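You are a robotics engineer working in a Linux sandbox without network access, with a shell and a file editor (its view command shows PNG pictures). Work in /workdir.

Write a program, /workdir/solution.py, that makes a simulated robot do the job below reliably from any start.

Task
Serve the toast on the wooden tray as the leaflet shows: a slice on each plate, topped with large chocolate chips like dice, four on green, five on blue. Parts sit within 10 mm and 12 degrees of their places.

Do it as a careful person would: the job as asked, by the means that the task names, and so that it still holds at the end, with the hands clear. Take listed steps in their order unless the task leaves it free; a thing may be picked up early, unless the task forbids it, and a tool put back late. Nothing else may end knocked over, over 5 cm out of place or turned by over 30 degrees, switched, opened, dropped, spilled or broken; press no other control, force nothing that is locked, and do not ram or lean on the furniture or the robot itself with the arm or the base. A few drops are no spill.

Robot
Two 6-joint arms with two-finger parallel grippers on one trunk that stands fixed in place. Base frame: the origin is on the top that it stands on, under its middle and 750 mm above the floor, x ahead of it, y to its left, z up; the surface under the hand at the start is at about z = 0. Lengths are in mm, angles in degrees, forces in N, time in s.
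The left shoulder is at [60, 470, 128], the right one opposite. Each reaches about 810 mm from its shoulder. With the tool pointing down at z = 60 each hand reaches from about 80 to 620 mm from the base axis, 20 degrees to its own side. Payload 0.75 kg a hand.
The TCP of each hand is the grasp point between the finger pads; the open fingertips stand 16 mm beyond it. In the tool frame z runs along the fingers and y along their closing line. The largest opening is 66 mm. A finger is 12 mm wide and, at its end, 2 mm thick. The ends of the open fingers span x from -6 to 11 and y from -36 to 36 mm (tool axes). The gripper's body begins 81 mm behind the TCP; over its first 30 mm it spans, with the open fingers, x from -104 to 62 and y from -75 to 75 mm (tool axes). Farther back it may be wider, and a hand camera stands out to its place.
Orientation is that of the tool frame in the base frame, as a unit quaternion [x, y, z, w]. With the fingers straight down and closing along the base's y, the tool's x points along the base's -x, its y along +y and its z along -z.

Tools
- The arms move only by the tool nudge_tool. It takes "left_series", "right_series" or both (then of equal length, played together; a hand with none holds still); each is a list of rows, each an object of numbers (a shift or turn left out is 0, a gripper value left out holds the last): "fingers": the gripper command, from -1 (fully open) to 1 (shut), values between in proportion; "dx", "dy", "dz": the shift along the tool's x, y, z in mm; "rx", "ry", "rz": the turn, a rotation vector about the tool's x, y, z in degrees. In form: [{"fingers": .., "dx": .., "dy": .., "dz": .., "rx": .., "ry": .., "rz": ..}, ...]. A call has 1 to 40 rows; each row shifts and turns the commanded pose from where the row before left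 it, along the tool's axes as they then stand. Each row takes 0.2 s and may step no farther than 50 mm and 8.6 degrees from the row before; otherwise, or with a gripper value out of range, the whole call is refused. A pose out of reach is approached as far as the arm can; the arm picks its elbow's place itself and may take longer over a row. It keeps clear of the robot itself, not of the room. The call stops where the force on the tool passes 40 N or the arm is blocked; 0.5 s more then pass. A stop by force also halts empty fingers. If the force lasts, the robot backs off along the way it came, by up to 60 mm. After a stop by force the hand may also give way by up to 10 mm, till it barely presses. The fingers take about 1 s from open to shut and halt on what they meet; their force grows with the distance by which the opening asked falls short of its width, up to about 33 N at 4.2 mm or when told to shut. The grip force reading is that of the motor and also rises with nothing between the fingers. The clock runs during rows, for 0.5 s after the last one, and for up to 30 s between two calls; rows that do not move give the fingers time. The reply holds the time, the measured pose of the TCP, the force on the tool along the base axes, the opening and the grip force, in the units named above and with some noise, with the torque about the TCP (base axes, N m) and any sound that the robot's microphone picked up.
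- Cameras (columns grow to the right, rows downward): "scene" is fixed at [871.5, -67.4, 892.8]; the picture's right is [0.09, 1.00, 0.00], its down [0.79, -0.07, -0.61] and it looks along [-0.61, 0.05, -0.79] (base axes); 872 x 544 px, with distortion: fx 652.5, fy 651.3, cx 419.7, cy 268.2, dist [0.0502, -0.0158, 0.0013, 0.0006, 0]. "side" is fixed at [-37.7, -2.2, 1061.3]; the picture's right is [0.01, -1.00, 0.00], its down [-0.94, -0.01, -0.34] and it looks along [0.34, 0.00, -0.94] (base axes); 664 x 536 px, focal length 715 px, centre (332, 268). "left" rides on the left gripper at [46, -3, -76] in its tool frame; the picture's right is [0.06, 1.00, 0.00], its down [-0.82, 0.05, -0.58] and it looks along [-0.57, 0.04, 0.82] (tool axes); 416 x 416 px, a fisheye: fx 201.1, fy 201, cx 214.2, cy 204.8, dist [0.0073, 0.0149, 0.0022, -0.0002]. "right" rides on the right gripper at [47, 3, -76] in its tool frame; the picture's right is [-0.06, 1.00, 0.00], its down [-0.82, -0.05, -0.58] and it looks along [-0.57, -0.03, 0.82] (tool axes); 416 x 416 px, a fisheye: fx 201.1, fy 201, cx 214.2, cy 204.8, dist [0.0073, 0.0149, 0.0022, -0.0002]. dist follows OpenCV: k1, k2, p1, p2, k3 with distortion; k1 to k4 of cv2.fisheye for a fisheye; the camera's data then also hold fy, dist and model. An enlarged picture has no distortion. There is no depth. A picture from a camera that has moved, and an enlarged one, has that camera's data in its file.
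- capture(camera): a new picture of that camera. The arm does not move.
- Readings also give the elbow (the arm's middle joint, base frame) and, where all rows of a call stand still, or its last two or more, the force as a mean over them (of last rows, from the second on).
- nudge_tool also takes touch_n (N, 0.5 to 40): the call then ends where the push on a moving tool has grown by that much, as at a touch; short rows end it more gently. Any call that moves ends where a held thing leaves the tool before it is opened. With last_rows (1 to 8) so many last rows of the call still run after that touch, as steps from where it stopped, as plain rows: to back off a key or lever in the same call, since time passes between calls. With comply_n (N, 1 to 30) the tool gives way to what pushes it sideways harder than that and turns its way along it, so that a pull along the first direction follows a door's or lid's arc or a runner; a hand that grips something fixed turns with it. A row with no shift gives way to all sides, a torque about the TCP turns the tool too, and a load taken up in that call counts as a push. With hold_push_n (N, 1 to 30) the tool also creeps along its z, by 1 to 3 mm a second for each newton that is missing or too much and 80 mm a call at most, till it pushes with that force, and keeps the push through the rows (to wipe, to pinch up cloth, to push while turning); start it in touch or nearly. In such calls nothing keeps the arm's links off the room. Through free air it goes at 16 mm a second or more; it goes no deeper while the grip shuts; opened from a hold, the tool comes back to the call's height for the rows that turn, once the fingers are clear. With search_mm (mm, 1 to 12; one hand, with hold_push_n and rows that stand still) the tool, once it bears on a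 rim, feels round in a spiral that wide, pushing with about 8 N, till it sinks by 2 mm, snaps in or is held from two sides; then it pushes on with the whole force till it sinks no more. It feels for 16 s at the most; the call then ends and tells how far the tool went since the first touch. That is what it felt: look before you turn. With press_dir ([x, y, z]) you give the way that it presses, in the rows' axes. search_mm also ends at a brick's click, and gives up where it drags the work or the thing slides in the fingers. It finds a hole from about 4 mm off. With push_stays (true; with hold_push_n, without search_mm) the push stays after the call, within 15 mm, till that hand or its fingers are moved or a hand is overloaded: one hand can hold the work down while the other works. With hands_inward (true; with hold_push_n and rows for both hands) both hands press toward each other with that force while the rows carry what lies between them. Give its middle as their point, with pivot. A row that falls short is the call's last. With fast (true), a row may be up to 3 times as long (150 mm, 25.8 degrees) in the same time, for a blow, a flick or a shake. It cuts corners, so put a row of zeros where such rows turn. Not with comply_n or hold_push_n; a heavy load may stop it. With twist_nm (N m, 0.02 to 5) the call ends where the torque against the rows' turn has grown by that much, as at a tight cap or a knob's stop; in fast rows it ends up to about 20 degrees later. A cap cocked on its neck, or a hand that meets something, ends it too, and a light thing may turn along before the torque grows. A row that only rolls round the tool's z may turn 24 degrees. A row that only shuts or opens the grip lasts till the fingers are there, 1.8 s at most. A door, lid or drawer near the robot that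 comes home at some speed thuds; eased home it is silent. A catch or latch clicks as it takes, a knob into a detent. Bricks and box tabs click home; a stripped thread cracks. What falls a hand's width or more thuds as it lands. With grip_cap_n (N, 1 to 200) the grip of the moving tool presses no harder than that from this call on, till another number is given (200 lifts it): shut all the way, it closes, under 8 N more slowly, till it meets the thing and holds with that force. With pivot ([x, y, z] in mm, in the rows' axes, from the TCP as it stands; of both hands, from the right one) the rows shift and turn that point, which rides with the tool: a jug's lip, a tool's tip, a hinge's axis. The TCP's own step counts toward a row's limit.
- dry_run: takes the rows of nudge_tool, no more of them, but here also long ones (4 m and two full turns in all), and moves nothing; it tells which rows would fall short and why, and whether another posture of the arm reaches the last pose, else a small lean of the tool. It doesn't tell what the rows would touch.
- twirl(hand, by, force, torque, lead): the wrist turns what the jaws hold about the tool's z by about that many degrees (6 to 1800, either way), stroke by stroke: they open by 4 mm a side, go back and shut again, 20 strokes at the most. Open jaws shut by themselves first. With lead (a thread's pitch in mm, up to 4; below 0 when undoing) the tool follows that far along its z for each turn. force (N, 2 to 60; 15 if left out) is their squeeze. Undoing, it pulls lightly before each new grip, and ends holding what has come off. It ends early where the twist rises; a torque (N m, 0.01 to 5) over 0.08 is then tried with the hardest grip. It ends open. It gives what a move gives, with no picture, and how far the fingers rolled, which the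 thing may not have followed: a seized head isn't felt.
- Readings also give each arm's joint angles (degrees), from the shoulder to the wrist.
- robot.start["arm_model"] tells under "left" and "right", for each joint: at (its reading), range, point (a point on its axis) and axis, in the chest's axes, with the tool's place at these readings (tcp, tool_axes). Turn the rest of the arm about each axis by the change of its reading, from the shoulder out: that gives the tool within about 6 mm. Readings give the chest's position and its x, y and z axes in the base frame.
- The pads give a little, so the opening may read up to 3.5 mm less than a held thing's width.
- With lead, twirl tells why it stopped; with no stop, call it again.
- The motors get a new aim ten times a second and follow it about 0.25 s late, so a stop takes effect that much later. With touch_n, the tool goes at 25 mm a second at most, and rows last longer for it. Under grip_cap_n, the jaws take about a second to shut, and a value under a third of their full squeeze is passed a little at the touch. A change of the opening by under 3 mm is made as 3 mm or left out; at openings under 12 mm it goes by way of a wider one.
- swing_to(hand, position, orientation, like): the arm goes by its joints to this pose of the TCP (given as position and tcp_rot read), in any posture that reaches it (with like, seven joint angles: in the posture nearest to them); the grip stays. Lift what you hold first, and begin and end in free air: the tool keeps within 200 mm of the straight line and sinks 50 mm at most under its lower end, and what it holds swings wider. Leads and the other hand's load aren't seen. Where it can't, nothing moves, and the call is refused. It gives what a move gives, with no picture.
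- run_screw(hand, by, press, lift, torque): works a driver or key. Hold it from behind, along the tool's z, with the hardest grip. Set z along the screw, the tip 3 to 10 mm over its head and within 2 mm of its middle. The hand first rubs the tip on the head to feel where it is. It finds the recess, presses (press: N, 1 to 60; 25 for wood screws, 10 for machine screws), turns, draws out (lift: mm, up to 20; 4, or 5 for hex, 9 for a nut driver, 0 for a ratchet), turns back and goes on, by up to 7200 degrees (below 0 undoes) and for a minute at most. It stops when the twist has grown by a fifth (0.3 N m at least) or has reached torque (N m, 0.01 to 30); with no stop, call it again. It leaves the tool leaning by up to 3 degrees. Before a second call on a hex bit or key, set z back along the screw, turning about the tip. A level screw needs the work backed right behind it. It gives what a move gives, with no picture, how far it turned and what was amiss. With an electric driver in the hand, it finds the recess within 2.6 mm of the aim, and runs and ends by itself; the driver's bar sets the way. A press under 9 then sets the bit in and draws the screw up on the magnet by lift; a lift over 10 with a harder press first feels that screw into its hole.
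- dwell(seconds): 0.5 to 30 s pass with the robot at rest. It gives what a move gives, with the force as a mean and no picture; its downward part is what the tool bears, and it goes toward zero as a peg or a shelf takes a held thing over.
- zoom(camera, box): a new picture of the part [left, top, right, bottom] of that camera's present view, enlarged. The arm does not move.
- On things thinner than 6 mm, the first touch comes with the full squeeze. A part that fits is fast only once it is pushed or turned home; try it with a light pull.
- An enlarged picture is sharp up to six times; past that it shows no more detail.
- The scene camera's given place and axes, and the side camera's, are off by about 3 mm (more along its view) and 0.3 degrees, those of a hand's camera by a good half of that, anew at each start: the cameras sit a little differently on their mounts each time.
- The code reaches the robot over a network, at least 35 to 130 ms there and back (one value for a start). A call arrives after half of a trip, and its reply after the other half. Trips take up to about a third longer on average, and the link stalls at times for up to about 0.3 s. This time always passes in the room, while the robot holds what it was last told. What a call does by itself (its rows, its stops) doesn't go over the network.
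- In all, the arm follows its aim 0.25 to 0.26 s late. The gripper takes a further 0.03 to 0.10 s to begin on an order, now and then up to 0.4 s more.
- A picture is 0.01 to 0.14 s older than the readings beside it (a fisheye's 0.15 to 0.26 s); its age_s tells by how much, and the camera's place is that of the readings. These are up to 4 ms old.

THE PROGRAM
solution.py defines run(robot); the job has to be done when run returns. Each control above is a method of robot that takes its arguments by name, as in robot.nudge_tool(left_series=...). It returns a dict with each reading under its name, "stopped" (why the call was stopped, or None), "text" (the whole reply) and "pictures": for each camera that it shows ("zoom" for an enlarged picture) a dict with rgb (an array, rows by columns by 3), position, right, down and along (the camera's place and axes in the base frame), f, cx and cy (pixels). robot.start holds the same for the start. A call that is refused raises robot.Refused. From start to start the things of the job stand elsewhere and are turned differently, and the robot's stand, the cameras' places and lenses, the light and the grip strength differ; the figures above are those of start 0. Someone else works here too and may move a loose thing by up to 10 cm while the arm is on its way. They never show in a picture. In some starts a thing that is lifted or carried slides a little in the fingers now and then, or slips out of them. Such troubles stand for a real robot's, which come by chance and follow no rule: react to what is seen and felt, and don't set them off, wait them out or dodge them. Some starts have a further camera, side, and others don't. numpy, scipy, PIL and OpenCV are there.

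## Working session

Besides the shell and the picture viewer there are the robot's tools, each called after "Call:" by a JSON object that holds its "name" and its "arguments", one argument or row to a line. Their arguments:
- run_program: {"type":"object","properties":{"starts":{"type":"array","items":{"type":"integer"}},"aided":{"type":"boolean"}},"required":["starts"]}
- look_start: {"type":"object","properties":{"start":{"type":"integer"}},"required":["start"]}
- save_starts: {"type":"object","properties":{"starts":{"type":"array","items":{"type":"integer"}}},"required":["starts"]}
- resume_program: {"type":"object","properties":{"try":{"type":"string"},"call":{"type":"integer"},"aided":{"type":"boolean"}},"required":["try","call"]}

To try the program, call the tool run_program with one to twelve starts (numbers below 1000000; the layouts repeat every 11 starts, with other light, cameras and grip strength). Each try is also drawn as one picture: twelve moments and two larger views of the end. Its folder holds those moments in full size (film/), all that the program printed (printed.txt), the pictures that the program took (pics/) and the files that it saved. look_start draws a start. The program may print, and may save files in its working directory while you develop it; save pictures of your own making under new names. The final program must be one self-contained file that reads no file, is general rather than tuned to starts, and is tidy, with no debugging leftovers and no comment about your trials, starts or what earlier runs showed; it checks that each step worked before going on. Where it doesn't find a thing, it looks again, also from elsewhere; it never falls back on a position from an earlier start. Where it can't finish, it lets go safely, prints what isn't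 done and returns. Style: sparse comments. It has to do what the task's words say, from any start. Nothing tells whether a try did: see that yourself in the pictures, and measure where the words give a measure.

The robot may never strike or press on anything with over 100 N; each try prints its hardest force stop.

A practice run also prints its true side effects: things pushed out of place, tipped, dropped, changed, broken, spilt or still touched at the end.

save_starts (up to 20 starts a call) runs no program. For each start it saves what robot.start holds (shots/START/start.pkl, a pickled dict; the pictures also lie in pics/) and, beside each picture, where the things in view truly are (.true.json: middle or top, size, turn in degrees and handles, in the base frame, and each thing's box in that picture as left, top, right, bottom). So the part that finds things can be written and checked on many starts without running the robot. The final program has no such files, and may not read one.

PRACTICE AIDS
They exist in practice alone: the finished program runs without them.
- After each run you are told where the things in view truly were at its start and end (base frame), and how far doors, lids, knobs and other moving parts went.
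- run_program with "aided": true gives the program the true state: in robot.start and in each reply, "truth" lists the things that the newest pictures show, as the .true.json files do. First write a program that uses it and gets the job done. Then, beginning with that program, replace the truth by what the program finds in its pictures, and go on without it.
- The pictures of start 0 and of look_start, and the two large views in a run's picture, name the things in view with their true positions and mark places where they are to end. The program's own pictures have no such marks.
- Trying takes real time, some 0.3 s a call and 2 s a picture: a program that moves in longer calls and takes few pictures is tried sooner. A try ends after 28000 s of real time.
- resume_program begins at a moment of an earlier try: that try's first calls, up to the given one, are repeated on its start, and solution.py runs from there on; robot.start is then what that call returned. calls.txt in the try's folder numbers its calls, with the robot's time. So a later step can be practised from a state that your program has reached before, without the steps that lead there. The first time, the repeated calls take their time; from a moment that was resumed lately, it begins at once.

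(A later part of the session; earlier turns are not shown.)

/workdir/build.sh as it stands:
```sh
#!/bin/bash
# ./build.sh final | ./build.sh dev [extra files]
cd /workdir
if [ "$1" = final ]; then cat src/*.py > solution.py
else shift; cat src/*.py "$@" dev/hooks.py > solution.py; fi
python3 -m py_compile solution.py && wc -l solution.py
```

```bash
cd /workdir && cat src/30_vision.py src/50_scene.py
```

```text
# Pictures

def silhouette(points, step):
    """Points along the outline of a convex body as seen from the origin, and their tangents."""
    rays = unit(points)
    axis = unit(rays.mean(0))
    for _ in range(60):
        worst = np.argmin(rays @ axis)
        if rays[worst] @ axis > 0.15:
            break
        axis = unit(axis + 0.1 * rays[worst])
    across = unit(np.cross(axis, np.eye(3)[np.argmin(abs(axis))]))
    flat = np.c_[rays @ across, rays @ np.cross(axis, across)]
    flat /= np.maximum(rays @ axis, 0.02)[:, None]
    order = cv2.convexHull(np.float32(1000 * flat), returnPoints=False)[:, 0]
    corners = points[np.r_[order, order[0]]]
    sides = np.diff(corners, axis=0)
    ends = np.r_[0, np.cumsum(norm(sides))]
    along = np.arange(step / 2, ends[-1], step)
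    side = np.searchsorted(ends, along) - 1
    tangents = unit(sides)[side]
    return corners[side] + tangents * (along - ends[side])[:, None], tangents


def sample(image, pixels):
    pixels = np.float32(pixels)
    return cv2.remap(image, pixels[..., 0], pixels[..., 1], cv2.INTER_LINEAR)


def camera_pose(picture):
    u, _, v = np.linalg.svd(np.c_[picture['right'], picture['down'], picture['along']])
    pose = move(*picture['position'])
    pose[:3, :3] = u @ v
    return pose


class Camera(Frame):
    def __init__(self, belief, name, pose, sigma, arm=None):
        super().__init__(belief, pose, sigma, arm)
        self.name = name
        self.white = None


class View:
    """A picture as colour maps that shadows change little."""

    def __init__(self, camera, picture):
        self.camera = camera
        self.lens = picture
        rgb = cv2.GaussianBlur(np.float32(picture['rgb']), (0, 0), 0.7)
        log = np.log(rgb + 8)
        green = log[..., 1] - (log[..., 0] + log[..., 2]) / 2
        warm = (log[..., 0] - log[..., 2]) / 2
        self.bright = rgb.max(2)
        self.glare = np.float32(rgb.min(2) > 240)
        if camera.white is None:
            table = (self.bright > 90) & (abs(green) < 0.1) & (abs(warm) < 0.25)
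            camera.white = [np.median(c[table]) if table.any() else 0 for c in (green, warm)]
        self.green = green - np.float32(camera.white[0])
        self.warm = warm - np.float32(camera.white[1])
        self.glaze = self.green - np.maximum(self.warm, self.warm / 4)
        self.on_tray = 0
        self.inside = np.zeros(self.bright.shape, np.uint8)
        self.inside[2:-2, 2:-2] = 1
        if picture.get('model') == 'fisheye':
            rows, columns = np.indices(self.bright.shape)
            far = np.hypot(columns - picture['cx'], rows - picture['cy']) > 1.07 * picture['f']
            self.inside[far] = 0

    def colour(self, name):
        """About 1 on a thing of that colour and 0 around it."""
        if name == 'glaze':
            return np.clip(self.glaze, -0.1, 0.2) / 0.1
        if name == 'yellow':
            return np.clip(self.warm, 0, 0.7) / 0.5
        if name == 'toast':
            return np.clip(2 * self.warm - self.green, -0.3, 1.2) / 0.4
        if name == 'dark':
            return 1 - np.minimum(self.bright, 200) / 100
        return np.clip(self.warm, -0.1, 0.45) / 0.3

    def evidence(self, name):
        """From -1 where the colour is not that one to 1 where it is."""
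        if name == 'glaze':
            level = (self.glaze - 0.05 + 0.08 * self.on_tray) / 0.04
        elif name == 'yellow':
            level = np.minimum((self.green - 0.11) / 0.05, (self.warm - 0.2) / 0.1)
        elif name == 'toast':
            level = (2 * self.warm - self.green - 0.12) / 0.12
        elif name == 'print':
            level = (cv2.morphologyEx(self.warm, cv2.MORPH_CLOSE, np.ones((9, 9))) - 0.21) / 0.07
        else:
            level = (self.warm - 0.17) / 0.08
        return np.clip(level, -1, 1)

    def pixels(self, points):
        lens = self.lens
        k = lens.get('dist')
        if lens.get('model') == 'fisheye':
            r = np.hypot(points[:, 0], points[:, 1]) + 1e-9
            t = np.arctan2(r, points[:, 2])
            t *= np.polyval([k[3], k[2], k[1], k[0], 1], t * t)
            flat = points[:, :2] * (t / r)[:, None]
        else:
            flat = np.clip(points[:, :2] / np.maximum(points[:, 2:], 1), -5, 5)
            if k is not None:
                a, b = flat.T
                r = np.minimum(a * a + b * b, 2)
                gain = np.polyval([k[4], k[1], k[0], 1], r) + 2 * (k[2] * b + k[3] * a)
                flat = flat * gain[:, None] + r[:, None] * [k[3], k[2]]
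        return flat * [lens['f'], lens.get('fy', lens['f'])] + [lens['cx'], lens['cy']]

    def cover(self, bodies, margin):
        """The pixels on convex bodies, which are given in the camera's frame."""
        mask = np.zeros_like(self.inside)
        for body in bodies:
            if unit(body)[:, 2].max() > 0.1:
                outline = np.int32(np.round(self.pixels(silhouette(body, 4)[0])))
                cv2.fillPoly(mask, [outline], 1)
                if margin:
                    cv2.polylines(mask, [outline], True, 1, 2 * margin)
        return mask

    def outline(self, hulls, pose):
        """Outline points in the thing's frame, with their pixels and outward normals."""
        bodies = [apply(pose, hull) for hull in hulls]
        parts = []
        for body in bodies:
            points, tangents = silhouette(body, 1.0)
            pixels = self.pixels(points)
            steps = self.pixels(points + tangents) - pixels
            keep = np.diff(np.floor(np.cumsum(norm(steps)) / 3), prepend=0) > 0
            others = [other for other in bodies if other is not body]
            free = self.inside > self.cover(others, 2)
            keep &= sample(np.float32(free), pixels[None])[0] > 0.99
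            parts.append((points[keep], pixels[keep], unit(steps[keep])[:, ::-1] * [1, -1]))
        points, pixels, normals = map(np.vstack, zip(*parts))
        return apply(inv(pose), points), pixels, normals


def find_edges(colour, usable, pixels, normals, reach):
    """How far along each normal the colour falls off; NaN where it does not."""
    offsets = np.arange(-reach - 4, reach + 4.1, 0.5)
    lines = pixels[:, None] + offsets[:, None] * normals[:, None]
    taps = np.arange(-6, 7)
    kernel = -np.sign(taps) if reach > 4 else -taps * np.exp(-taps ** 2 / 10)
    kernel = np.float32(kernel / kernel[kernel > 0].sum())[None]
    fall = cv2.filter2D(sample(colour, lines), -1, kernel, borderType=cv2.BORDER_REPLICATE)
    clear = cv2.erode(sample(usable, lines), np.ones((1, 9))) > 0.99
    score = np.minimum(fall, 1.5) * (1 - 0.3 * abs(offsets) / reach)
    score[~clear | (abs(offsets) > reach)] = 0
    rows = np.arange(len(pixels))
    best = np.clip(score.argmax(1), 4, len(offsets) - 5)
    found = score[rows, best] > 0.35
    best += np.argmax([fall[rows, best + d] for d in range(-3, 4)], 0) - 3
    a, b, c = (fall[rows, best + d] for d in (-1, 0, 1))
    peak = offsets[best] + np.clip((a - c) / np.minimum(a - 2 * b + c, -1e-6), -2, 2) / 4
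    return np.where(found, peak, np.nan), clear[:, len(offsets) // 2]


# Support is the share of the visible outline that edges bear out, glare counting neither way;
# count is its length in points.
Fit = collections.namedtuple('Fit', 'pose information support count')


def fit_outline(view, thing, pose, spread, usable):
    """Fit a thing's pose in the camera's frame to the edges in the picture."""
    hulls, colour = thing.shapes(), view.colour(thing.colour)
    prior = np.linalg.inv(spread)
    shift, reach = np.zeros(6), None
    for last in range(14, -1, -1):
        points, pixels, normals = view.outline(hulls, pose @ twist(shift))
        if len(points) < 12:
            return Fit(pose, None, 0.0, 0)

        def across(v):
            return ((view.pixels(apply(pose @ twist(v), points)) - pixels) * normals).sum(1)

        slope = linearise(across, shift, range(6 - thing.symmetric))[1]
        if reach is None:
            sigma = np.sqrt(((slope @ spread) * slope).sum(1))
            reach = np.clip(np.round(2.5 * np.percentile(sigma, 80)), 5, 45)
        edges, visible = find_edges(colour, usable, pixels, normals, reach)
        found = ~np.isnan(edges)
        edges, slope = edges[found], slope[found]
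        scale, step = max(reach / 4, 0.7), np.zeros(6)
        for width in (3, 2, 1.4, 1, 1):
            weight = 1 / (1 + ((edges - slope @ step) / (width * scale)) ** 2) ** 2
            weight /= scale ** 2 * max(2, weight.sum() / 60)
            information = slope.T @ (slope * weight[:, None])
            step = np.linalg.solve(information + prior, slope.T @ (weight * edges) - prior @ shift)
        shift = shift + step
        if reach <= 3 and (abs(slope @ step) < 0.5).all():
            break
        if last < 6 or (abs(slope @ step) < reach / 3).all():
            reach = max(3, np.floor(reach * 0.6))
    common = slope.T @ weight
    information -= np.outer(common, common) / (weight.sum() + 1 / 0.3 ** 2)
    size = norm(np.vstack(hulls)).max()
    floor = np.diag(np.square([0.3] * 3 + [np.degrees(0.4 / size)] * 3))
    information = np.linalg.solve(np.eye(6) + information @ floor, information)
    credit = 0.45 * visible * sample(view.glare, pixels[None])[0]
    credit[np.flatnonzero(found)[abs(edges - slope @ step) < 1.6]] = 1
    support = credit.sum() / max(visible.sum(), 1)
    return Fit(pose @ twist(shift), information, support, visible.sum())


def search(thing, views, usable, near, reach, frame=move()):
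    """The pose near another, level in the frame, whose marks fit the views' colours best."""
    cell, rim, height = 5.0, 45, near[2, 3]
    spans = np.broadcast_to(reach, 2) + rim * cell
    xs, ys = (np.arange(c - span, c + span, cell) for c, span in zip(near[:2, 3], spans))
    plane = grid(xs, ys, [height])
    maps = [np.dstack([v.evidence(thing.colour) * u, u]) for v, u in zip(views, usable)]

    @functools.cache
    def layer(level):
        total = 0
        for view, image in zip(views, maps):
            points = apply(inv(view.camera.at()) @ frame, plane + [0, 0, level])
            total = total + sample(image, view.pixels(points).reshape(len(xs), len(ys), 2))
        return total[..., 0] / np.maximum(total[..., 1], 1)

    def agreement(marks):
        cells, levels = np.int32(np.round(marks[:, :2] / cell)), np.round(marks[:, 2])
        size, total = abs(cells).max(), 0
        for level in np.unique(levels):
            kernel = np.zeros((2 * size + 1,) * 2, np.float32)
            np.add.at(kernel, tuple(cells[levels == level].T + size), 1 / len(marks))
            total = total + cv2.filter2D(layer(level), -1, kernel)
        return total[rim:-rim, rim:-rim]

    best, pose = -np.inf, None
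    for yaw in np.add(thing.yaws, bearing(near[:, 0])):
        score = np.min([sign * agreement(apply(Rz(yaw), m)) for m, sign in thing.template()], 0)
        if score.max() > best:
            i, j = np.unravel_index(score.argmax(), score.shape)
            best, pose = score.max(), move(xs[i + rim], ys[j + rim], height) @ Rz(yaw)
    return frame @ pose, best


def dark_spots(shade):
    """The middles of chip-sized dark spots in a map of log brightness with 1 mm cells."""
    shade = np.pad(shade, 14, 'edge')
    core = cv2.getStructuringElement(cv2.MORPH_ELLIPSE, (15, 15))
    inner = cv2.filter2D(shade, -1, core / core.sum())
    smooth = cv2.blur(shade, (3, 3))
    steps = np.int32(np.round(ring(13, 0, 12)[:, :2]))
    around = np.sort([np.roll(smooth, step, (0, 1)) for step in steps], 0)[3]
    darkest = inner == cv2.erode(inner, core)
    spots = []
    for cell in np.argwhere((darkest & (around - inner > 0.45))[14:-14, 14:-14]) + 14:
        i, j = cell
        dark = shade[i - 11:i + 12, j - 11:j + 12] < (around[i, j] + inner[i, j]) / 2
        offsets = np.argwhere(dark) - 11
        spot = cell - 14 + offsets[norm(offsets) <= 11].mean(0)
        if all(norm(spot - other) > 10 for other in spots):
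            spots.append(spot)
    return spots


def chip_misfits(view, pose):
    """How badly the outline of a chip at this pose in the camera's frame fits each way to lie."""
    rays, steps = ring(1, 0, 32), np.arange(0, 13, 0.25)
    points = apply(pose @ move(z=4), (rays[:, None] * steps[:, None]).reshape(-1, 3))
    lightness = view.bright * np.exp(3 * view.green)
    profiles = sample(lightness, view.pixels(points).reshape(len(rays), -1, 2))
    dark = np.median(profiles[:, steps < 5])
    profiles = np.maximum.accumulate(profiles * (steps >= 4), 1)
    around = profiles[:, -1]
    edge = dark + 0.28 * (np.minimum(around, np.median(around)) - dark)
    rays, clear = rays[:, :2], around > 1.5 * dark + 5
    outline = (rays * 0.25 * (profiles < edge[:, None]).sum(1)[:, None])[clear]
    eye = inv(pose)[:3, 3]
    bodies = np.array([apply(lie, Chip.hulls[0]) for lie in Chip.lies])
    extents = ((bodies[..., :2] - bodies[..., 2:] * eye[:2] / eye[2]) @ rays.T).max(1)
    extents -= extents @ rays @ rays.T * 2 / len(rays)
    misses = (outline @ rays.T - extents[:, None]).max(2)
    free = np.c_[rays, np.ones(len(rays))][clear]
    misses -= misses @ free @ np.linalg.solve(free.T @ free + np.diag([0.1, 0.1, 30]), free.T)
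    return np.minimum(misses ** 2, 4).sum(1) / len(rays)


# What is where

class Scene:
    def __init__(self, robot):
        self.robot = robot
        self.belief = belief = Belief()
        self.left, self.right = self.arms = [Arm(robot, belief, s) for s in ('left', 'right')]
        self.fixed = [Camera(belief, name, camera_pose(picture), [2, 2, 4, .25, .25, .25])
                      for name, picture in robot.start['pictures'].items()
                      if name in ('scene', 'side')]
        self.tray = Tray(belief, 'tray')
        self.plates = {name: Plate(belief, name + ' plate') for name in PLATE_PLACES}
        self.dish = Dish(belief, 'dish')
        self.leaflet = Leaflet(belief, 'leaflet')
        self.rack = Rack(belief, 'rack')
        self.rack.slices = [Slice(belief, 'slice') for _ in SLICE_IN_RACK]
        for toast, pose in zip(self.rack.slices, SLICE_IN_RACK):
            toast.put(pose, np.zeros(6), self.rack)
        self.things = [self.tray, self.dish, *self.plates.values(), self.leaflet, self.rack,
                       *self.rack.slices]
        self.table = Table(belief, 'table')
        self.chip = Chip(belief, 'chip')

    def other(self, arm):
        return self.left if arm is self.right else self.right

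    def present(self):
        return [t for t in self.things if t.known or t.parent is self.rack and self.rack.known]

    def view(self, camera):
        time.sleep(0.25)
        picture = self.robot.capture(camera=camera.name)['pictures'][camera.name]
        if camera.parent:
            camera.parent.adopt(camera_pose(picture) @ inv(camera.parent.mount))
        view = View(camera, picture)
        if self.tray.known:
            view.on_tray = np.float32(view.cover(self.bodies(view, [self.tray]), 0))
        return view

    def bodies(self, view, things):
        return [apply(inv(view.camera.at()) @ t.at(), hull) for t in things for hull in t.shapes()]

    def robot_mask(self, view, margin=3):
        into = inv(view.camera.at())
        bodies = []
        for arm in self.arms:
            if arm is view.camera.parent:
                fingers = finger_pair(arm.opening, (0, 88)) + [grid((-30, 30), (-75, 75), (-81, -70))]
                bodies += [apply(into @ arm.at(), body) for body in fingers]
            else:
                bodies += [apply(into @ T, grid(*zip(*box))) for T, box in arm.boxes()]
        return view.cover(bodies, margin)

    def unhidden(self, view, hidden_by):
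        return view.inside > (view.cover(self.bodies(view, hidden_by), 4) | self.robot_mask(view))

    def usable(self, view, hidden_by):
        return np.float32(self.unhidden(view, hidden_by) & (view.bright > 35))

    def over(self, thing):
        return [t for t in self.things if t.known and t is not thing
                and (t.held(), t.rank) >= (thing.held(), thing.rank)]

    def beside(self, thing):
        return [t for t in self.things
                if t.known and t is not thing and not isinstance(t, thing.lies_on)]

    def sight_fingers(self, view):
        """The fingertips tell how the camera sits on its mount."""
        arm = view.camera.parent
        tips = Thing(self.belief, 'fingertips')
        tips.hulls, tips.colour = finger_pair(arm.opening, (0, 60)), 'dark'
        tips.put(arm.at(), np.zeros(6), arm)
        into = inv(view.camera.at()) @ arm.at()
        roots = view.cover([apply(into, f) for f in finger_pair(arm.opening, (50, 88))], 10)
        self.measure(view, tips, np.float32(view.inside > roots))

    def measure(self, view, thing, usable=None):
        """Fit a thing's outline: True if it is borne out, False if not, None if out of sight."""
        belief, camera = self.belief, view.camera
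        states = camera.states() | thing.states()

        def miss(x):
            return untwist(inv(pose) @ inv(camera.at(x)) @ thing.at(x))

        pose = inv(camera.at()) @ thing.at()
        spread = belief.spread(miss, states)[1] + np.diag(np.square([2, 2, 2, .7, .7, .7]))
        if usable is None:
            usable = self.usable(view, self.over(thing))
        fit = fit_outline(view, thing, pose, spread, usable)
        if fit.count < 25:
            return None
        if fit.support < 0.85 and not thing.held():
            fit = self.refit(view, thing, fit, spread, usable)
        if fit.support < 0.55:
            return False if fit.support < 0.35 else None
        pose = fit.pose
        if belief.surprise(miss, states, fit.information) > 30:
            belief.loosen(thing.index, np.full(6, 10) if thing.held() else thing.play)
            if camera.parent:
                belief.loosen(camera.parent.drift, 2 * DRIFT)
        belief.fuse(miss, states, fit.information)
        if isinstance(thing, Plate):
            pixels = view.pixels(apply(pose, thing.marks[::10]))[None]
            hues = sample(view.green + view.warm, pixels)[sample(usable, pixels) > 0.99]
            thing.hues += hues.tolist()
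        return True

    def refit(self, view, thing, fit, spread, usable):
        """Try again with more leeway, and then wherever nearby the thing may have been moved to."""
        free = self.usable(view, self.beside(thing))
        moved, score = search(thing, [view], [free], thing.at(), 50 if thing.parent else 130)
        for pose in [thing.at()] * int(fit.support < 0.55) + [moved] * int(score > 0.3):
            other = fit_outline(view, thing, inv(view.camera.at()) @ pose,
                                spread + np.diag(np.square(thing.play / 2 + ASKEW / 4)), usable)
            better = other.support * other.count > max(40, 1.1 * fit.support * fit.count)
            if better and other.support > max(0.75, fit.support + 0.12):
                thing.put(pose, thing.play, thing.parent)
                return other
        return fit

    def back_in_rack(self, toast, views):
        """A slice that slips out as it is lifted stands in its slot again, or rolls along it."""
        slot = self.rack.at() @ SLICE_IN_RACK[self.rack.slices.index(toast)]
        usable = [self.usable(view, self.over(toast)) for view in views]
        rolled = search(toast, views, usable, move(y=-10), (150, 25), slot)[0]
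        spread, most = np.diag(np.square([8, 4, 2, 1, 1, 6])), 8
        for pose in [slot] + [rolled @ Rz(roll) for roll in range(0, 360, 90)]:
            fits = [fit_outline(view, toast, inv(view.camera.at()) @ pose, spread, mask)
                    for view, mask in zip(views, usable)]
            credit = [(fit.support - 0.7) * fit.count for fit in fits]
            if sum(credit) > most:
                most, i = sum(credit), np.argmax(credit)
                toast.put(views[i].camera.at() @ fits[i].pose, np.zeros(6), self.rack)
        return toast.parent is self.rack

    def find(self, thing, views):
        """Search the views for a thing, anywhere on the table."""
        if thing in self.rack.slices and self.back_in_rack(thing, views):
            return True
        if thing is self.leaflet:
            views = [v for v in views if v.camera.at()[0, 3] < self.tray.at()[0, 3] + 100]
        usable = [self.usable(view, self.beside(thing)) for view in views]
        height = 5 * thing.handled - min(0, thing.hulls[0][:, 2].min())
        middle = move(290, 0, height) @ Rz(bearing(thing.at()[:, 0]))
        pose, score = search(thing, views, usable, middle, (390, 560))
        if score > 0.45:
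            thing.put(pose, thing.play + ASKEW * thing.handled)
            verdicts = [thing is self.leaflet or self.measure(view, thing) for view in views]
            thing.known = verdicts.count(True) > verdicts.count(False)
        return thing.known

    def chips_in(self, view, surface):
        """The chips that a view shows on a surface, and a test of what it shows at all."""
        outline = surface.hulls[0]
        low, high = outline.min(0)[:2] - 12, outline.max(0)[:2] + 12
        axes = *map(np.arange, low, high), [surface.floor + 4]
        points = apply(inv(view.camera.at()) @ surface.at(), grid(*axes))
        pixels = view.pixels(points).reshape(len(axes[0]), -1, 2)
        tall = [t for t in self.over(surface) if t.held() or t.rank >= Rack.rank]
        shown = np.uint8(sample(np.float32(self.unhidden(view, tall)), pixels) > 0.99)
        shown = cv2.erode(shown, cv2.getStructuringElement(cv2.MORPH_ELLIPSE, (15, 15)))
        on_top = [t.corners(inv(surface.at()) @ t.at()) for t in self.over(surface) if not t.held()]

        def in_sight(chip):
            return within(outline, chip) and shown[tuple(np.int32(chip[:2] - low))]

        spots = dark_spots(np.log(sample(view.bright, pixels) + 8))
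        found = filter(in_sight, (surface.ground(low + spot) for spot in spots))
        return [chip for chip in found if not any(within(t, chip) for t in on_top)], in_sight

    def sight_chips(self, view, surface):
        found, in_sight = self.chips_in(view, surface)
        surface.chips = found + [chip for chip in surface.chips if not in_sight(chip)
                                 and all(norm(chip - other) > 15 for other in found)]

    def sight_strays(self, views, surface):
        """From afar, a chip counts only if most of the views that show its place agree."""
        sightings = [self.chips_in(view, surface) for view in views]
        spots = [chip for found, _ in sightings for chip in found]
        surface.chips = []
        for spot in spots:
            same = [other for other in spots if norm(other - spot) < 12]
            chances = sum(bool(in_sight(spot)) for _, in_sight in sightings)
            if len(same) > max(1, chances / 2) and all(norm(spot - c) > 15 for c in surface.chips):
                surface.chips.append(np.mean(same, 0))

    def look(self, camera):
        view = self.view(camera)
        seen = {t: self.measure(view, t) for t in self.things if t.known and t is not self.leaflet}
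        return view, seen
```

```bash
cd /workdir && cat src/40_arm.py src/60_room.py src/65_grips.py; cat dev/hooks.py dev/talk.py
```

```text
# The arms

UPPER_ARM, FOREARM, HAND, BEND = 305.9, 300.0, 199.7, 11.31
JOINT_LOW = np.array([-165, -95, 35, -165, 14, -165])
JOINT_HIGH = np.array([165, 62, 160, 165, 120, 165])
DRIFT = np.array([0.12, 0.18, 0.15, 0.15, 0.15, 0.2])
FULLY_OPEN = 66.0
STILL = {'dx': 0.0}
TIP = np.array([4.3, 0.0, 16.0])
PINCH = TIP - [0, 0, 7]
HAND_BOXES = [((-30, -75, -111), (30, 75, -81)), ((-104, -22, -152), (-55, 22, -108)),
              ((40, -14, -95), (62, 14, -68)), ((-55, -35, -200), (40, 35, -111))]
LINK_BOXES = [((-35, -35, 130), (35, 35, UPPER_ARM + 35)), ((-35, -35, 0), (35, 35, FOREARM + 25))]


def box_points(low, high, step):
    axes = [np.linspace(a, b, int(np.ceil((b - a) / step)) + 1) for a, b in zip(low, high)]
    points = grid(*axes)
    return points[((points == low) | (points == high)).sum(1) >= 2]


HAND_POINTS = np.vstack([box_points(*box, 25) for box in HAND_BOXES])
LINK_POINTS = [box_points(*box, 70) for box in LINK_BOXES]


def finger_pair(opening, depths):
    """Corners of both fingers at these distances behind their tips."""
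    finger = np.vstack([grid((-0.4 - 0.18 * d, 9 + 0.26 * d), (0, 2.3 + 0.22 * d), [TIP[2] - d])
                        for d in depths]) + [0, opening / 2, 0]
    return [finger, finger * [1, -1, 1]]


def link_poses(base, q):
    upper = base @ Rz(q[0]) @ Ry(q[1] + BEND)
    fore = upper @ move(z=UPPER_ARM) @ Ry(q[2] - BEND)
    return upper, fore, fore @ move(z=FOREARM) @ Rz(q[3]) @ Ry(q[4]) @ Rz(q[5]) @ move(z=HAND)


def joint_angles(base, pose):
    """Out of reach they come out beyond the limits."""
    pose = inv(base) @ pose
    wrist = pose[:3, 3] - HAND * pose[:3, 2]
    c = (wrist @ wrist - UPPER_ARM ** 2 - FOREARM ** 2) / (2 * UPPER_ARM * FOREARM)
    elbow = math.acos(min(1.0, max(-1.0, c)))
    lean = 90 - bearing((norm(wrist[:2]), wrist[2]))
    lean -= bearing((UPPER_ARM + FOREARM * math.cos(elbow), FOREARM * math.sin(elbow)))
    elbow = math.degrees(elbow)
    M = inv(Rz(bearing(wrist)) @ Ry(lean + elbow)) @ pose
    return np.array([bearing(wrist), lean - BEND, elbow + BEND,
                     bearing(M[:, 2]), tilt(M), bearing((-M[2, 0], M[2, 1]))])


def torques(q):
    """What an arm's own weight puts on each joint, in N m."""
    upper, fore, tool = link_poses(np.eye(4), q)
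    elbow, wrist = fore[:3, 3], tool[:3, 3] - HAND * tool[:3, 2]
    hand = 0.9 * 90 * tool[:3, 2]
    lower = hand + 1.3 * (wrist - elbow)
    whole = lower + 2.1 * elbow
    pitch = (fore @ Rz(q[3]))[:3, 1]
    pairs = (whole, upper[:3, 1]), (lower, upper[:3, 1]), (hand, fore[:3, 2]), (hand, pitch)
    return 0.0098 * np.array([0] + [m[0] * a[1] - m[1] * a[0] for m, a in pairs] + [0])


class Arm:
    """Joint angles are those of a plain six-joint arm with the wrist bent one way only.

    Readings and commands refer to the nominal base, true poses to the shoulder as it is believed.
    """

    def __init__(self, robot, belief, side):
        self.robot, self.belief, self.side = robot, belief, side
        self.sign = 1 if side == 'left' else -1
        self.base = move(60, 470 * self.sign, 128)
        self.shoulder = Frame(belief, self.base, [4.5, 4.5, 2, 0.4, 0.4, 0])
        self.offset = belief.add([1.2, 1, 0.6, 3.5, 2, 2.5])
        self.sag = belief.add([0, 0.1, 0.1, 0.3, 0.3, 0])
        self.drift = belief.add(DRIFT)
        self.load, self.grip = None, None
        self.q = None
        self.read(robot.start)
        self.lost()
        picture = robot.start['pictures'][side]
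        self.mount = inv(self.nominal(self.q)) @ camera_pose(picture)
        self.camera = Camera(belief, side, self.at() @ self.mount, [1, 1, 2, .2, .2, .2], self)

    def nominal(self, q):
        return link_poses(self.base, q)[2]

    def links(self, q, x=None):
        return link_poses(self.shoulder.at(x), q)

    def joints(self, pose):
        return joint_angles(self.shoulder.at(), pose)

    def error(self, x, weight):
        return x[self.offset] + x[self.drift] + x[self.sag] * weight

    def angles(self, x=None):
        return self.q + self.error(self.belief.x if x is None else x, self.weight)

    def at(self, x=None):
        return self.links(self.angles(x), x)[2]

    def states(self):
        return set(np.r_[self.offset, self.sag[1:5], self.drift]) | self.shoulder.states()

    def boxes(self):
        upper, fore, tool = self.links(self.angles())
        half = self.opening / 2 + 15
        boxes = LINK_BOXES + HAND_BOXES + [((-20, -half, -81), (25, half, 16))]
        return list(zip([upper, fore] + [tool] * 5, boxes))

    def read(self, reply):
        pose = move(*reply[self.side + '_position'])
        pose[:3, :3] = Rotation.from_quat(reply[self.side + '_tcp_rot']).as_matrix()
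        self.opening = reply[self.side + '_opening']
        self.squeeze = reply[self.side + '_gripper_force']
        self.force = np.array(reply[self.side + '_wrist_force'])
        self.adopt(pose)

    def adopt(self, reading):
        q = joint_angles(self.base, reading)
        if self.q is not None:
            self.belief.fade(self.drift, math.exp(-norm(wrap(q - self.q)) / 70), DRIFT)
        self.q, self.weight = q, torques(q)

    def lag(self, q, way):
        """How far the command has to lead the joints against sag and friction."""
        load = torques(q)[1]
        sag = np.array([0, -0.2 - 0.13 * load, -0.35, 0, -0.15, 0])
        return sag + way * [0.15, 0.13 + 0.083 * abs(load), 0.4, 0.1, 0.25, 0.1]

    def lost(self):
        """After a stop, the robot's commanded pose is known only roughly."""
        self.way, self.bias = np.zeros(6), np.zeros(6)
        self.aim = self.nominal(self.q + self.lag(self.q, self.way))
        self.synced = False

    def sync(self):
        if not self.synced:
            orientation = Rotation.from_matrix(self.aim[:3, :3]).as_quat().tolist()
            try:
                self.read(self.robot.swing_to(hand=self.side, position=self.aim[:3, 3].tolist(),
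                                              orientation=orientation))
                self.synced = True
            except self.robot.Refused:
                pass

    def order(self, rows, **options):
        reply = self.robot.nudge_tool(**{self.side + '_series': rows}, **options)
        self.read(reply)
        if reply['stopped']:
            self.lost()
        return reply['stopped']

    def send(self, rows):
        for i in range(0, len(rows), 40):
            if reason := self.order(rows[i:i + 40]):
                raise Trouble(reason)

    def rows_to(self, aim):
        count = 1 + int(max(norm(untwist(inv(self.aim) @ aim).reshape(2, 3)) / [45, 8]))
        rows = []
        for left in range(count, 0, -1):
            step = untwist(inv(self.aim) @ aim) / left
            rows.append(dict(zip(('dx', 'dy', 'dz', 'rx', 'ry', 'rz'), step.tolist())))
            self.aim = self.aim @ twist(step)
        return rows

    def follow(self, path, opening=None):
        """Go through true joint angles, one row each."""
        rows, last = [], self.q
        for angles in path:
            wanted = angles - self.error(self.belief.x, torques(angles))
            self.way = np.clip(self.way + (wanted - last) / 0.08, -1, 1)
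            rows += self.rows_to(self.nominal(wanted + self.lag(wanted, self.way) + self.bias))
            last = wanted
        if opening is not None:
            rows[0]['fingers'] = 1 - 2 * opening / FULLY_OPEN
        self.send(rows + [STILL])
        self.bias = np.clip(self.bias + 0.8 * (last - self.q), -2, 2)

    def line(self, start, end, step):
        """Joint angles along a straight move that eases in and out."""
        shift, spin = end[:3, 3] - start[:3, 3], untwist(inv(start) @ end)[3:]
        count = 1 + int(1.3 * max(norm(shift), 5 * norm(spin)) / step)
        return [self.joints(move(*t * shift) @ start @ twist(np.r_[0, 0, 0, t * spin]))
                for t in eased(count)]

    def slide(self, pose, step=12, opening=None):
        self.follow(self.line(self.at(), pose, step), opening)

    def settle(self, pose, within=0.8):
        for _ in range(4):
            if norm(self.at()[:3, 3] - pose[:3, 3]) < within:
                break
            self.slide(pose)

    def arrive(self, pose, within=0.8):
        """Stop a little short first, so that friction is met the same way at the end."""
        gap = self.at()[:3, 3] - pose[:3, 3]
        if norm(gap) > 9:
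            self.slide(move(*6 * unit(gap)) @ pose)
        self.slide(pose)
        self.settle(pose, within)

    def lower(self, pose):
        """Come down to a pose on a hard floor, or to the floor if that is met first."""
        for _ in range(3):
            self.slide(pose)
            if self.at()[2, 3] < pose[2, 3] + 1 or self.force[2] > 3.5:
                break
        self.relax()

    def relax(self):
        """Stop leaning on whatever the hand has met."""
        for _ in range(3):
            if norm(self.force) < 4:
                break
            aim = move(*at_most(2, self.force / 4)) @ self.aim
            self.bias += joint_angles(self.base, aim) - joint_angles(self.base, self.aim)
            self.send(self.rows_to(aim) + [STILL])

    def fingers(self, opening, force=None):
        options = {'grip_cap_n': force} if force else {}
        self.order([{'fingers': 1 - 2 * opening / FULLY_OPEN}, STILL], **options)

    def hold(self):
        """The force on what is between the fingers, once it has come to rest."""
        forces = []
        while len(forces) < 3 or np.ptp(forces[-3:]) > 2 and len(forces) < 10:
            self.order([STILL])
            forces.append(self.squeeze if self.opening > 1 else 0)
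        return np.mean(forces[-3:])

    def holding(self):
        return self.opening > 1 and (self.squeeze > 1 or self.hold() > 0.5)


def eased(count):
    t = np.arange(1, count + 1) / count
    return t - 0.4 * np.sin(2 * np.pi * t) / (2 * np.pi)


# Ways through the room

GROUND, KEEP_OUT = 'ground', 'keep out'
FIXTURES = [(GROUND, solid(move(z=-500), (2000, 2000, 500))),
            ('stand', solid(move(z=50), (50, 50, 50), 50)),
            ('stand', solid(move(-20, 0, 500), (50, 32, 500), 30))]
FIXTURES += [(kind, solid(move(60, y, z), (r, r, z), r)) for y in (-470, 470) for kind, r, z in
             (('shoulder', 100, 10), ('shoulder', 75, 85), (KEEP_OUT, 130, 12), (KEEP_OUT, 100, 90))]
FIXTURES += [('wall', solid(move(y=y), (2000, 100, 2000))) for y in (-705, 780)]
SAFE_GAP = 8.0


class Room:
    """The room as an arm meets it. Its fingers and its load may touch what is named."""

    def __init__(self, scene, arm, opening, touching=(), without=(), load=None):
        self.arm = arm
        items = list(FIXTURES)
        for thing in scene.present():
            if thing.parent is not arm and thing not in without:
                items += [(thing, (thing.at() @ T, half, r)) for T, half, r in thing.solids]
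        if scene.tray.known:
            items.append((GROUND, solid(scene.tray.at(), (170, 90, TRAY_FLOOR))))
        for T, (low, high) in scene.other(arm).boxes():
            items.append(('arm', solid(T @ move(*np.add(low, high) / 2),
                                       np.subtract(high, low) / 2 + 20)))
        self.into = np.array([inv(s[0]) for _, s in items])
        self.radius = np.array([[s[2]] for _, s in items])
        self.core = np.array([s[1] for _, s in items]) - self.radius * [1, 1, 0]
        load = np.zeros((0, 3)) if load is None else load
        fingers = np.vstack(finger_pair(opening, (0, 7, 14, 21, 28, 36, 45, 60, 75)))
        self.points = np.vstack([load, fingers, HAND_POINTS])
        self.allowance = np.zeros((len(items), len(self.points) + sum(map(len, LINK_POINTS))))
        self.allowance[:, len(load):len(load) + len(fingers)] = SAFE_GAP - 1
        self.allowance[[owner in touching for owner, _ in items], :len(load) + len(fingers)] = 1e3
        self.allowance[[owner == KEEP_OUT for owner, _ in items], :len(load)] = 1e3

    def distances(self, points):
        local = points @ self.into[:, :3, :3].transpose(0, 2, 1) + self.into[:, None, :3, 3]
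        x, y, z = (abs(local) - self.core[:, None]).transpose(2, 0, 1)

        def corner(a, b):
            return np.hypot(np.maximum(a, 0), np.maximum(b, 0)) + np.minimum(np.maximum(a, b), 0)

        return corner(corner(x, y) - self.radius, z)

    def clearance(self, q):
        upper, fore, tool = self.arm.links(q)
        points = np.vstack([apply(tool, self.points), apply(upper, LINK_POINTS[0]),
                            apply(fore, LINK_POINTS[1])])
        return (self.distances(points) + self.allowance).min()

    def ease(self, *poses):
        """From 0 where a pose cannot be taken to 1 where hand and joints have room to spare."""
        angles = [self.arm.joints(pose) for pose in poses]
        bend = min(80 - np.ptp(angles, axis=0).max(), *map(joint_room, angles))
        if bend <= 0:
            return 0.0
        gap = max(0, min(map(self.clearance, angles)) - SAFE_GAP)
        return (1 - math.exp(-bend / 10)) * (1 - math.exp(-gap / 8))

    def sweep(self, start, end, step):
        """About the shoulder, changing height, reach and lean evenly."""
        arm = self.arm
        a, b = (bearing((pose - arm.base)[:3, 3]) for pose in (start, end))
        first, last = (Rz(-c) @ inv(arm.base) @ pose for c, pose in ((a, start), (b, end)))
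        shift, spin = last[:3, 3] - first[:3, 3], untwist(inv(first) @ last)[3:]
        arc = np.radians(b - a) * norm(first[:2, 3] + last[:2, 3]) / 2
        count = 1 + int(max(np.hypot(arc, norm(shift)), 5 * (norm(spin) + abs(b - a))) / step)
        return [arm.joints(arm.base @ Rz(a + t * (b - a)) @ move(*t * shift) @ first
                           @ twist(np.r_[0, 0, 0, t * spin])) for t in eased(count)]

    def unwind(self, start, end, step):
        a, b = self.arm.joints(start), self.arm.joints(end)
        count = 1 + int(norm((b - a) * [9, 7, 7, 5, 5, 5]) / step)
        return [a + t * (b - a) for t in eased(count)]

    def detour(self, via, start, end, step):
        return self.unwind(start, via, step) + self.unwind(via, end, step)

    def route(self, start, end, step):
        """The lowest clear way: up, across and down."""
        arm = self.arm
        ends = [arm.joints(start), arm.joints(end)]
        gaps = [min(SAFE_GAP, self.clearance(q) - 1) for q in ends]
        bend = min(0, *map(joint_room, ends)) - 3
        ways = list(itertools.product((0, 70, 110, 160, 220, 280, 340), (self.sweep, self.unwind)))
        for height, q, roll, fold in itertools.product((0, 140), ends, ends, (-20, 10, -50)):
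            via = arm.links(np.r_[q[0], fold, 70 - fold, roll[3:]])[2]
            ways.append((height, functools.partial(self.detour, via)))
        best, most = None, -12
        for height, across in ways:
            a, b = (move(z=max(0, height - pose[2, 3])) @ pose for pose in (start, end))
            legs = [arm.line(start, a, step), across(a, b, step), arm.line(b, end, step)]
            path = sum(legs, [])
            jump = abs(np.diff(ends[:1] + path, axis=0)).max()
            if min(map(joint_room, path)) < bend or jump > 25:
                continue
            spare = min(gain * (self.clearance(q) - gap) for leg, gap, gain in
                        zip(legs, (gaps[0], 20, gaps[1]), (3, 1, 3)) for q in leg)
            if spare >= 0:
                return path
            if spare > most:
                best, most = path, spare
        return best


def joint_room(q):
    return min((q - JOINT_LOW).min(), (JOINT_HIGH - q).min())


# Grips: tool poses in the frame of what is gripped

RIM_OPENING = 18.0
PUSH_OPENING = 34.0
CHIP_OPENING = 25.0
SLICE_OPENING = 30.0
SOFT_OPENINGS = [SLICE_THICKNESS - squeeze for squeeze in (0.7, 1.1, 1.7, 2.7, 3.7)]


def aimed(position, heading, lean=0.0, roll=0.0):
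    """A tool pose that points down, leaning toward a heading."""
    return move(*position) @ Rz(heading) @ Ry(180 - lean) @ Rz(roll)


def up(pose, height):
    return move(z=height) @ pose


def back(pose, distance):
    return pose @ move(z=-distance)


def about(point, spin):
    return move(*point) @ twist(np.r_[0, 0, 0, spin]) @ move(*-point)


def rim_grip(roll):
    """One finger under a plate's rim and one on it."""
    return aimed((-PLATE_RADIUS, 0, PLATE_RIM), 0, 45) @ move(-4.5, 0, 14) @ Rz(roll) @ move(*-TIP)


def chip_grip(lean):
    return aimed((0, 0, 0.5 + lean / 24), 0, lean) @ move(-lean / 8) @ move(*-TIP)


def waist_grip(lean, roll):
    """Across the foot of a chip that lies on its side, pointing along x."""
    return aimed((0, 0, 7.5), 0, lean, roll) @ move(z=5.5) @ move(*-TIP)


def to_edge(way):
    """A pose in a slice's frame, moved along its y to the slice's edge."""
    steps = [way @ move(y=r) for r in np.arange(70, 0, -0.5)]
    return next((pose for pose in steps if within(SLICE_OUTLINE, pose[:, 3])), way)


def face_grip(side, roll):
    """A finger on each face of a slice, coming from its round end (side 0) or from beside it."""
    return to_edge(move(y=15) @ Rz(-side)) @ move(y=-22) @ Rx(90) @ Rz(roll) @ move(*-TIP)


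def edge_touch(side, lean, roll):
    """Both fingertips, set PUSH_OPENING apart, against one edge of a slice."""
    way = move(y=-6) @ Rz(side)
    a, b = (to_edge(way @ move(x=s * PUSH_OPENING / 2))[:3, 3] for s in (-1, 1))
    outward = unit(np.cross([0, 0, 1], b - a))
    middle = (a + b) / 2 + 8 * outward + [0, 0, 1]
    return aimed(middle, bearing(-outward), lean, roll) @ move(*-TIP), outward


def laying(grip, slope):
    """Tool poses that lay a slice down at the origin.

    It is stood on its far edge. The open lower finger then lets the near edge down, turned so
    steep that it does not drag the slice as it leaves. Stood on a side, a slice rolls a little
    toward its round end.
    """
    edges = np.array([(1.0, 0, 0), (-1, 0, 0), (0, 1, 0), (0, -1, 0)])
    near = edges[np.argmin(edges @ grip[:3, 2])]
    axis, under = np.cross(near, [0, 0, 1]), [0, 0, -SLICE_THICKNESS / 2]
    tip = apply(grip, TIP) * [1, 1, 0]
    foot = near * (SLICE_OUTLINE @ near[:2]).min() + under
    edge = to_edge(move(*tip) @ Rz(bearing(near) - 90))[:3, 3]
    opened = up(grip, (FULLY_OPEN - SLICE_THICKNESS) / 2)

    def propping(angle, steepness, overlap):
        return (about(foot, angle * axis) @ about(edge + under, (steepness - angle) * axis)
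                @ move(*edge - tip - overlap * near) @ opened)

    steep = propping(17, 77, 13)
    poses = [about(foot, slope * axis) @ grip, propping(slope - 17, 62, 16), steep,
             move(*10 * near) @ steep]
    return [move(*-2 * near - [0, 4 * abs(near[0]), 0]) @ pose for pose in poses]


# ---- development hooks
import faulthandler, pickle, traceback
np.set_printoptions(precision=1, suppress=True, linewidth=220)
_plain_run = run
class _Recorder:
    def __init__(s, robot):
        s.robot, s.start, s.Refused, s.log, s.truth, s.t, s.n = robot, robot.start, robot.Refused, [], robot.start.get('truth'), 0, 0
    def __getattr__(s, name):
        def call(**kw):
            if len(s.log) > 2500: raise RuntimeError('too many calls')
            try: r = getattr(s.robot, name)(**kw)
            except s.robot.Refused as e:
                print('REFUSED', name, e); s.log.append((name, kw, e.args)); raise
            d = {k: v for k, v in r.items() if k != 'pictures'}
            d['pictures'] = {c: {k: v for k, v in p.items() if k != 'rgb'} for c, p in (r.get('pictures') or {}).items()}
            s.log.append((name, kw, d)); s.t = r.get('time_s', s.t)
            if d['pictures']: s.truth = r.get('truth'); s.n += 1
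            else: s.last = r
            if r.get('stopped'): print('STOPPED', len(s.log), r['stopped'])
            for line in r['text'].split('\n'):
                if 'sound' in line.lower() or 'heard' in line.lower(): print('SOUND', len(s.log), line)
            return r
        return call
def true_of(robot, key, near):
    c = [t for t in (robot.truth or []) if key in t['name']]
    return min(c, key=lambda t: norm(np.array(t['centre']) - near)) if c else None
def tell(scene, thing, note=''):
    T = thing.at(); c = apply(T, (thing.hulls[0].min(0) + thing.hulls[0].max(0)) / 2); t = true_of(scene.robot, {'rack': 'stand'}.get(thing.name, thing.name), c)
    s = f'[{len(scene.robot.log)} p{scene.robot.n} {scene.robot.t:.0f}s] {note} {thing.name} {c} yaw {bearing(T[:, 0]):.0f} tilt {tilt(T):.0f}'
    if t: s += f" | true {t['centre']} yaw {t['yaw']} tilt {t['tilt']} z {t['foot_top_z']}"
    print(s)
def run(robot):
    faulthandler.dump_traceback_later(2400, exit=True)
    rec = _Recorder(robot)
    try: _plain_run(rec)
    except Exception as e: print('CRASH', repr(e), [f'{f.name}:{f.lineno}' for f in traceback.extract_tb(e.__traceback__)[-5:]])
    finally:
        faulthandler.cancel_dump_traceback_later()
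        print('calls', len(rec.log), 'pics', rec.n, 'time', rec.t)
        if 'JOB' not in globals():
            with open('log.pkl', 'wb') as f: pickle.dump(dict(start=robot.start, log=rec.log), f)


SPY = 0
_diag = open('diag.txt' if 'JOB' not in globals() else '/tmp/diag.txt', 'w')
def note(*a, **k): print(*a, **k, file=_diag, flush=True)


def _wrap(cls, name, before=None, after=None):
    f = getattr(cls, name)
    def g(s, *a, **k):
        if before: before(s, *a, **k)
        r = f(s, *a, **k)
        if after: after(s, r, *a, **k)
        return r
    setattr(cls, name, g)
def _at(s): return f'[{len(s.robot.log)} p{s.robot.n}]'
def _true(s, key, name, spot=(0, 0)):
    place = s.plate_place(name); tr = true_of(s.robot, 'tray', np.zeros(3)); t = true_of(s.robot, key, apply(place, (*spot, 15)))
    if not tr or not t: return ''
    yaw = tr['yaw'] + 180 * (abs(wrap(tr['yaw'] - bearing(place[:, 0]))) > 90)
    p = apply(inv(move(*tr['centre'][:2]) @ Rz(yaw) @ move(PLATE_PLACES[name] + spot[0], spot[1])), t['centre'])
    return f"T {p[:2]} z{t['foot_top_z'][0]:.0f}-{t['foot_top_z'][1]:.0f} y{wrap(t['yaw'] - yaw):.0f} t{t['tilt']}"
def _looked(s, r, cam):
    bad = [t.name for t, v in r[1].items() if v is False and not t.held()]
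    if bad: note(_at(s), cam.name, 'misses', bad)
_wrap(Scene, 'look', after=_looked)
_wrap(Scene, 'refit', after=lambda s, r, v, t, fit, *a: r is not fit and note(_at(s), 'refit', t.name, f'{fit.support:.2f}->{r.support:.2f}'))
_wrap(Hands, 'pinch', after=lambda s, r, arm, t, *a, **k: note(f'{arm.side[0]} op {arm.opening}/{arm.squeeze}', end=' '))
_wrap(Hands, 'carry', after=lambda s, r, arm, p: note(f'-> {arm.opening}/{arm.squeeze} h{wrap(bearing(arm.at()[:, 2]) - bearing(s.plate_place("blue")[:, 0])):.0f} l{180 - tilt(arm.at()):.0f}', end=' '))
_wrap(Job, 'set_plate', after=lambda s, r, n: note(_at(s), n, (inv(s.plate_place(n)) @ s.plates[n].at())[:3, 3], _true(s, n, n)))
def _seen(s, r, cam, *needed):
    if cam.parent and not cam.parent.load and 14 < cam.parent.opening < 17.5 and not needed:
        n = min(s.plates, key=lambda n: norm(s.plates[n].at()[:3, 3] - apply(cam.parent.at(), (0, 0, 80))))
        note('open', -s.plate_offset(n), _true(s, n, n), end=' ')
_wrap(Hands, 'see', after=_seen)
_wrap(Job, 'set_slice', after=lambda s, r, n: note(_at(s), 'slice', untwist(inv(up(s.plate_place(n), SLICE_ON_PLATE)) @ s.served[n].at()), _true(s, 'slice', n, (0, 2.7))))
def _chip(s, r, n, spot):
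    c = min(s.served[n].chips, key=lambda c: norm(c - s.chip_place(n, spot)), default=np.zeros(3))
    note(_at(s), 'chip', f'm{s.chip_miss(n, spot):.2f}', apply(inv(s.plate_place(n)) @ s.served[n].at(), c)[:2] - spot, _true(s, 'chip', n, spot))
_wrap(Job, 'set_chip', after=_chip)

import pickle
_exam = []
def _inspected(s, view, arm, surface, *a):
    if a and 'JOB' not in globals():
        t = true_of(s.robot, 'slice', surface.at()[:3, 3]); into = inv(arm.camera.at()) @ surface.at()
        off = (apply(surface.at(), (0, 2.7, 0)) - t['centre']) * [1, 1, 0] if t else 0
        _exam.append(dict(pic=view.lens, into=into, white=arm.camera.white, n=len(_exam) // 3, S=surface.at(), chips=[(c, true_of(s.robot, 'chip', apply(surface.at(), c) - off)) for c in s.chips_in(view, surface)[0]]))
        with open('exam.pkl', 'wb') as f: pickle.dump(_exam, f)
_wrap(Hands, 'inspect', after=_inspected)
_wrap(Hands, 'examine', after=lambda s, r, arm, t: note(_at(s), 'examine', [(c[:2].round(), round(h)) for c, h in t.toppled], 'true', [(c[:2].round(), u['tilt']) for c, u in _exam[-1]['chips'] if u and u['tilt'] > 10]))
_wrap(Job, 'right_chip', after=lambda s, r, t, c, h: note(_at(s), 'righted', (true_of(s.robot, 'chip', apply(t.at(), c)) or {}).get('tilt'), min(t.chips, key=lambda o: norm(o - c)) - c))

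_lay = Job.lay_slice
def _lay_slice(s, name):
    arm = s.served[name].parent; order = arm.order; out = []
    def spy(rows, **k):
        r = order(rows, **k)
        if arm.at()[2, 3] < 150 and norm((arm.at() - s.slice_place(name))[:2, 3]) < 90:
            s.robot.capture(camera='scene'); P = s.slice_place(name)[:3, 3]; H = Rz(-bearing(arm.at()[:, 2]))
            H = Rz(-bearing(s.slice_place(name)[:, 0]) - 90 * round((bearing(arm.at()[:, 2]) - bearing(s.slice_place(name)[:, 0])) / 90))
            t, p = true_of(s.robot, 'slice', P), true_of(s.robot, name, P)
            if t and p: out.append(f"   {arm.opening:.0f} tip {apply(H, apply(arm.at(), TIP) - P).round()} c {apply(H, t['centre'] - P).round()} t{min(t['tilt'], 180 - t['tilt'])} foot {t['foot_top_z'][0]} pl {apply(H, p['centre'] - P)[:2].round()}")
        return r
    arm.order = spy
    try: _lay(s, name)
    finally: del arm.order; note('\n' + '\n'.join(out))
if SPY: Job.lay_slice = _lay_slice

_jobs = []
_wrap(Job, 'prepare', before=lambda s: _jobs.append(s))
_run0 = run
def run(robot):
    _run0(robot)
    s = _jobs[0]; th = {}
    for c in s.fixed + [a.camera for a in s.arms]:
        robot.capture(camera=c.name)
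        for t in robot.truth or []: th[t['name'], tuple(t['centre'])] = t
    th = list(th.values()); get = lambda k, p: min((t for t in th if k in t['name']), key=lambda t: norm(np.subtract(t['centre'], p)))
    if not th: return
    tr = get('tray', 0); yaw = tr['yaw'] + 180 * (abs(wrap(tr['yaw'] - bearing(s.plate_place('blue')[:, 0]))) > 90); out = []
    for n, u in PLATE_PLACES.items():
        P = move(*tr['centre'][:2]) @ Rz(yaw) @ move(u); p = get(n, 0); t = get('slice', apply(P, (0, 0, 23)))
        ty = t['yaw'] + 180 * (t['tilt'] > 90); S = move(*t['centre'][:2]) @ Rz(ty) @ move(y=-2.7)
        cs = [(get('chip', apply(S, (*q, 35))), q) for q in CHIP_PLACES[n]]
        d = lambda t, T, q=(0, 0): norm(apply(inv(T), t['centre'])[:2] - q)
        out.append(f"plate {d(p, P):.1f} slice {d(t, P, (0, 2.7)):.1f}/{d(p, S):.1f} y{wrap(ty - yaw):.0f} z{t['centre'][2]:.0f} chips {max(d(c, P, q) for c, q in cs):.1f}/{max(d(c, S, q) for c, q in cs):.1f} t{max(c['tilt'] for c, q in cs)}")
    print('END', ' | '.join(out))
```

```bash
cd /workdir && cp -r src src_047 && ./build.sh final
```

```text
1926 solution.py
```

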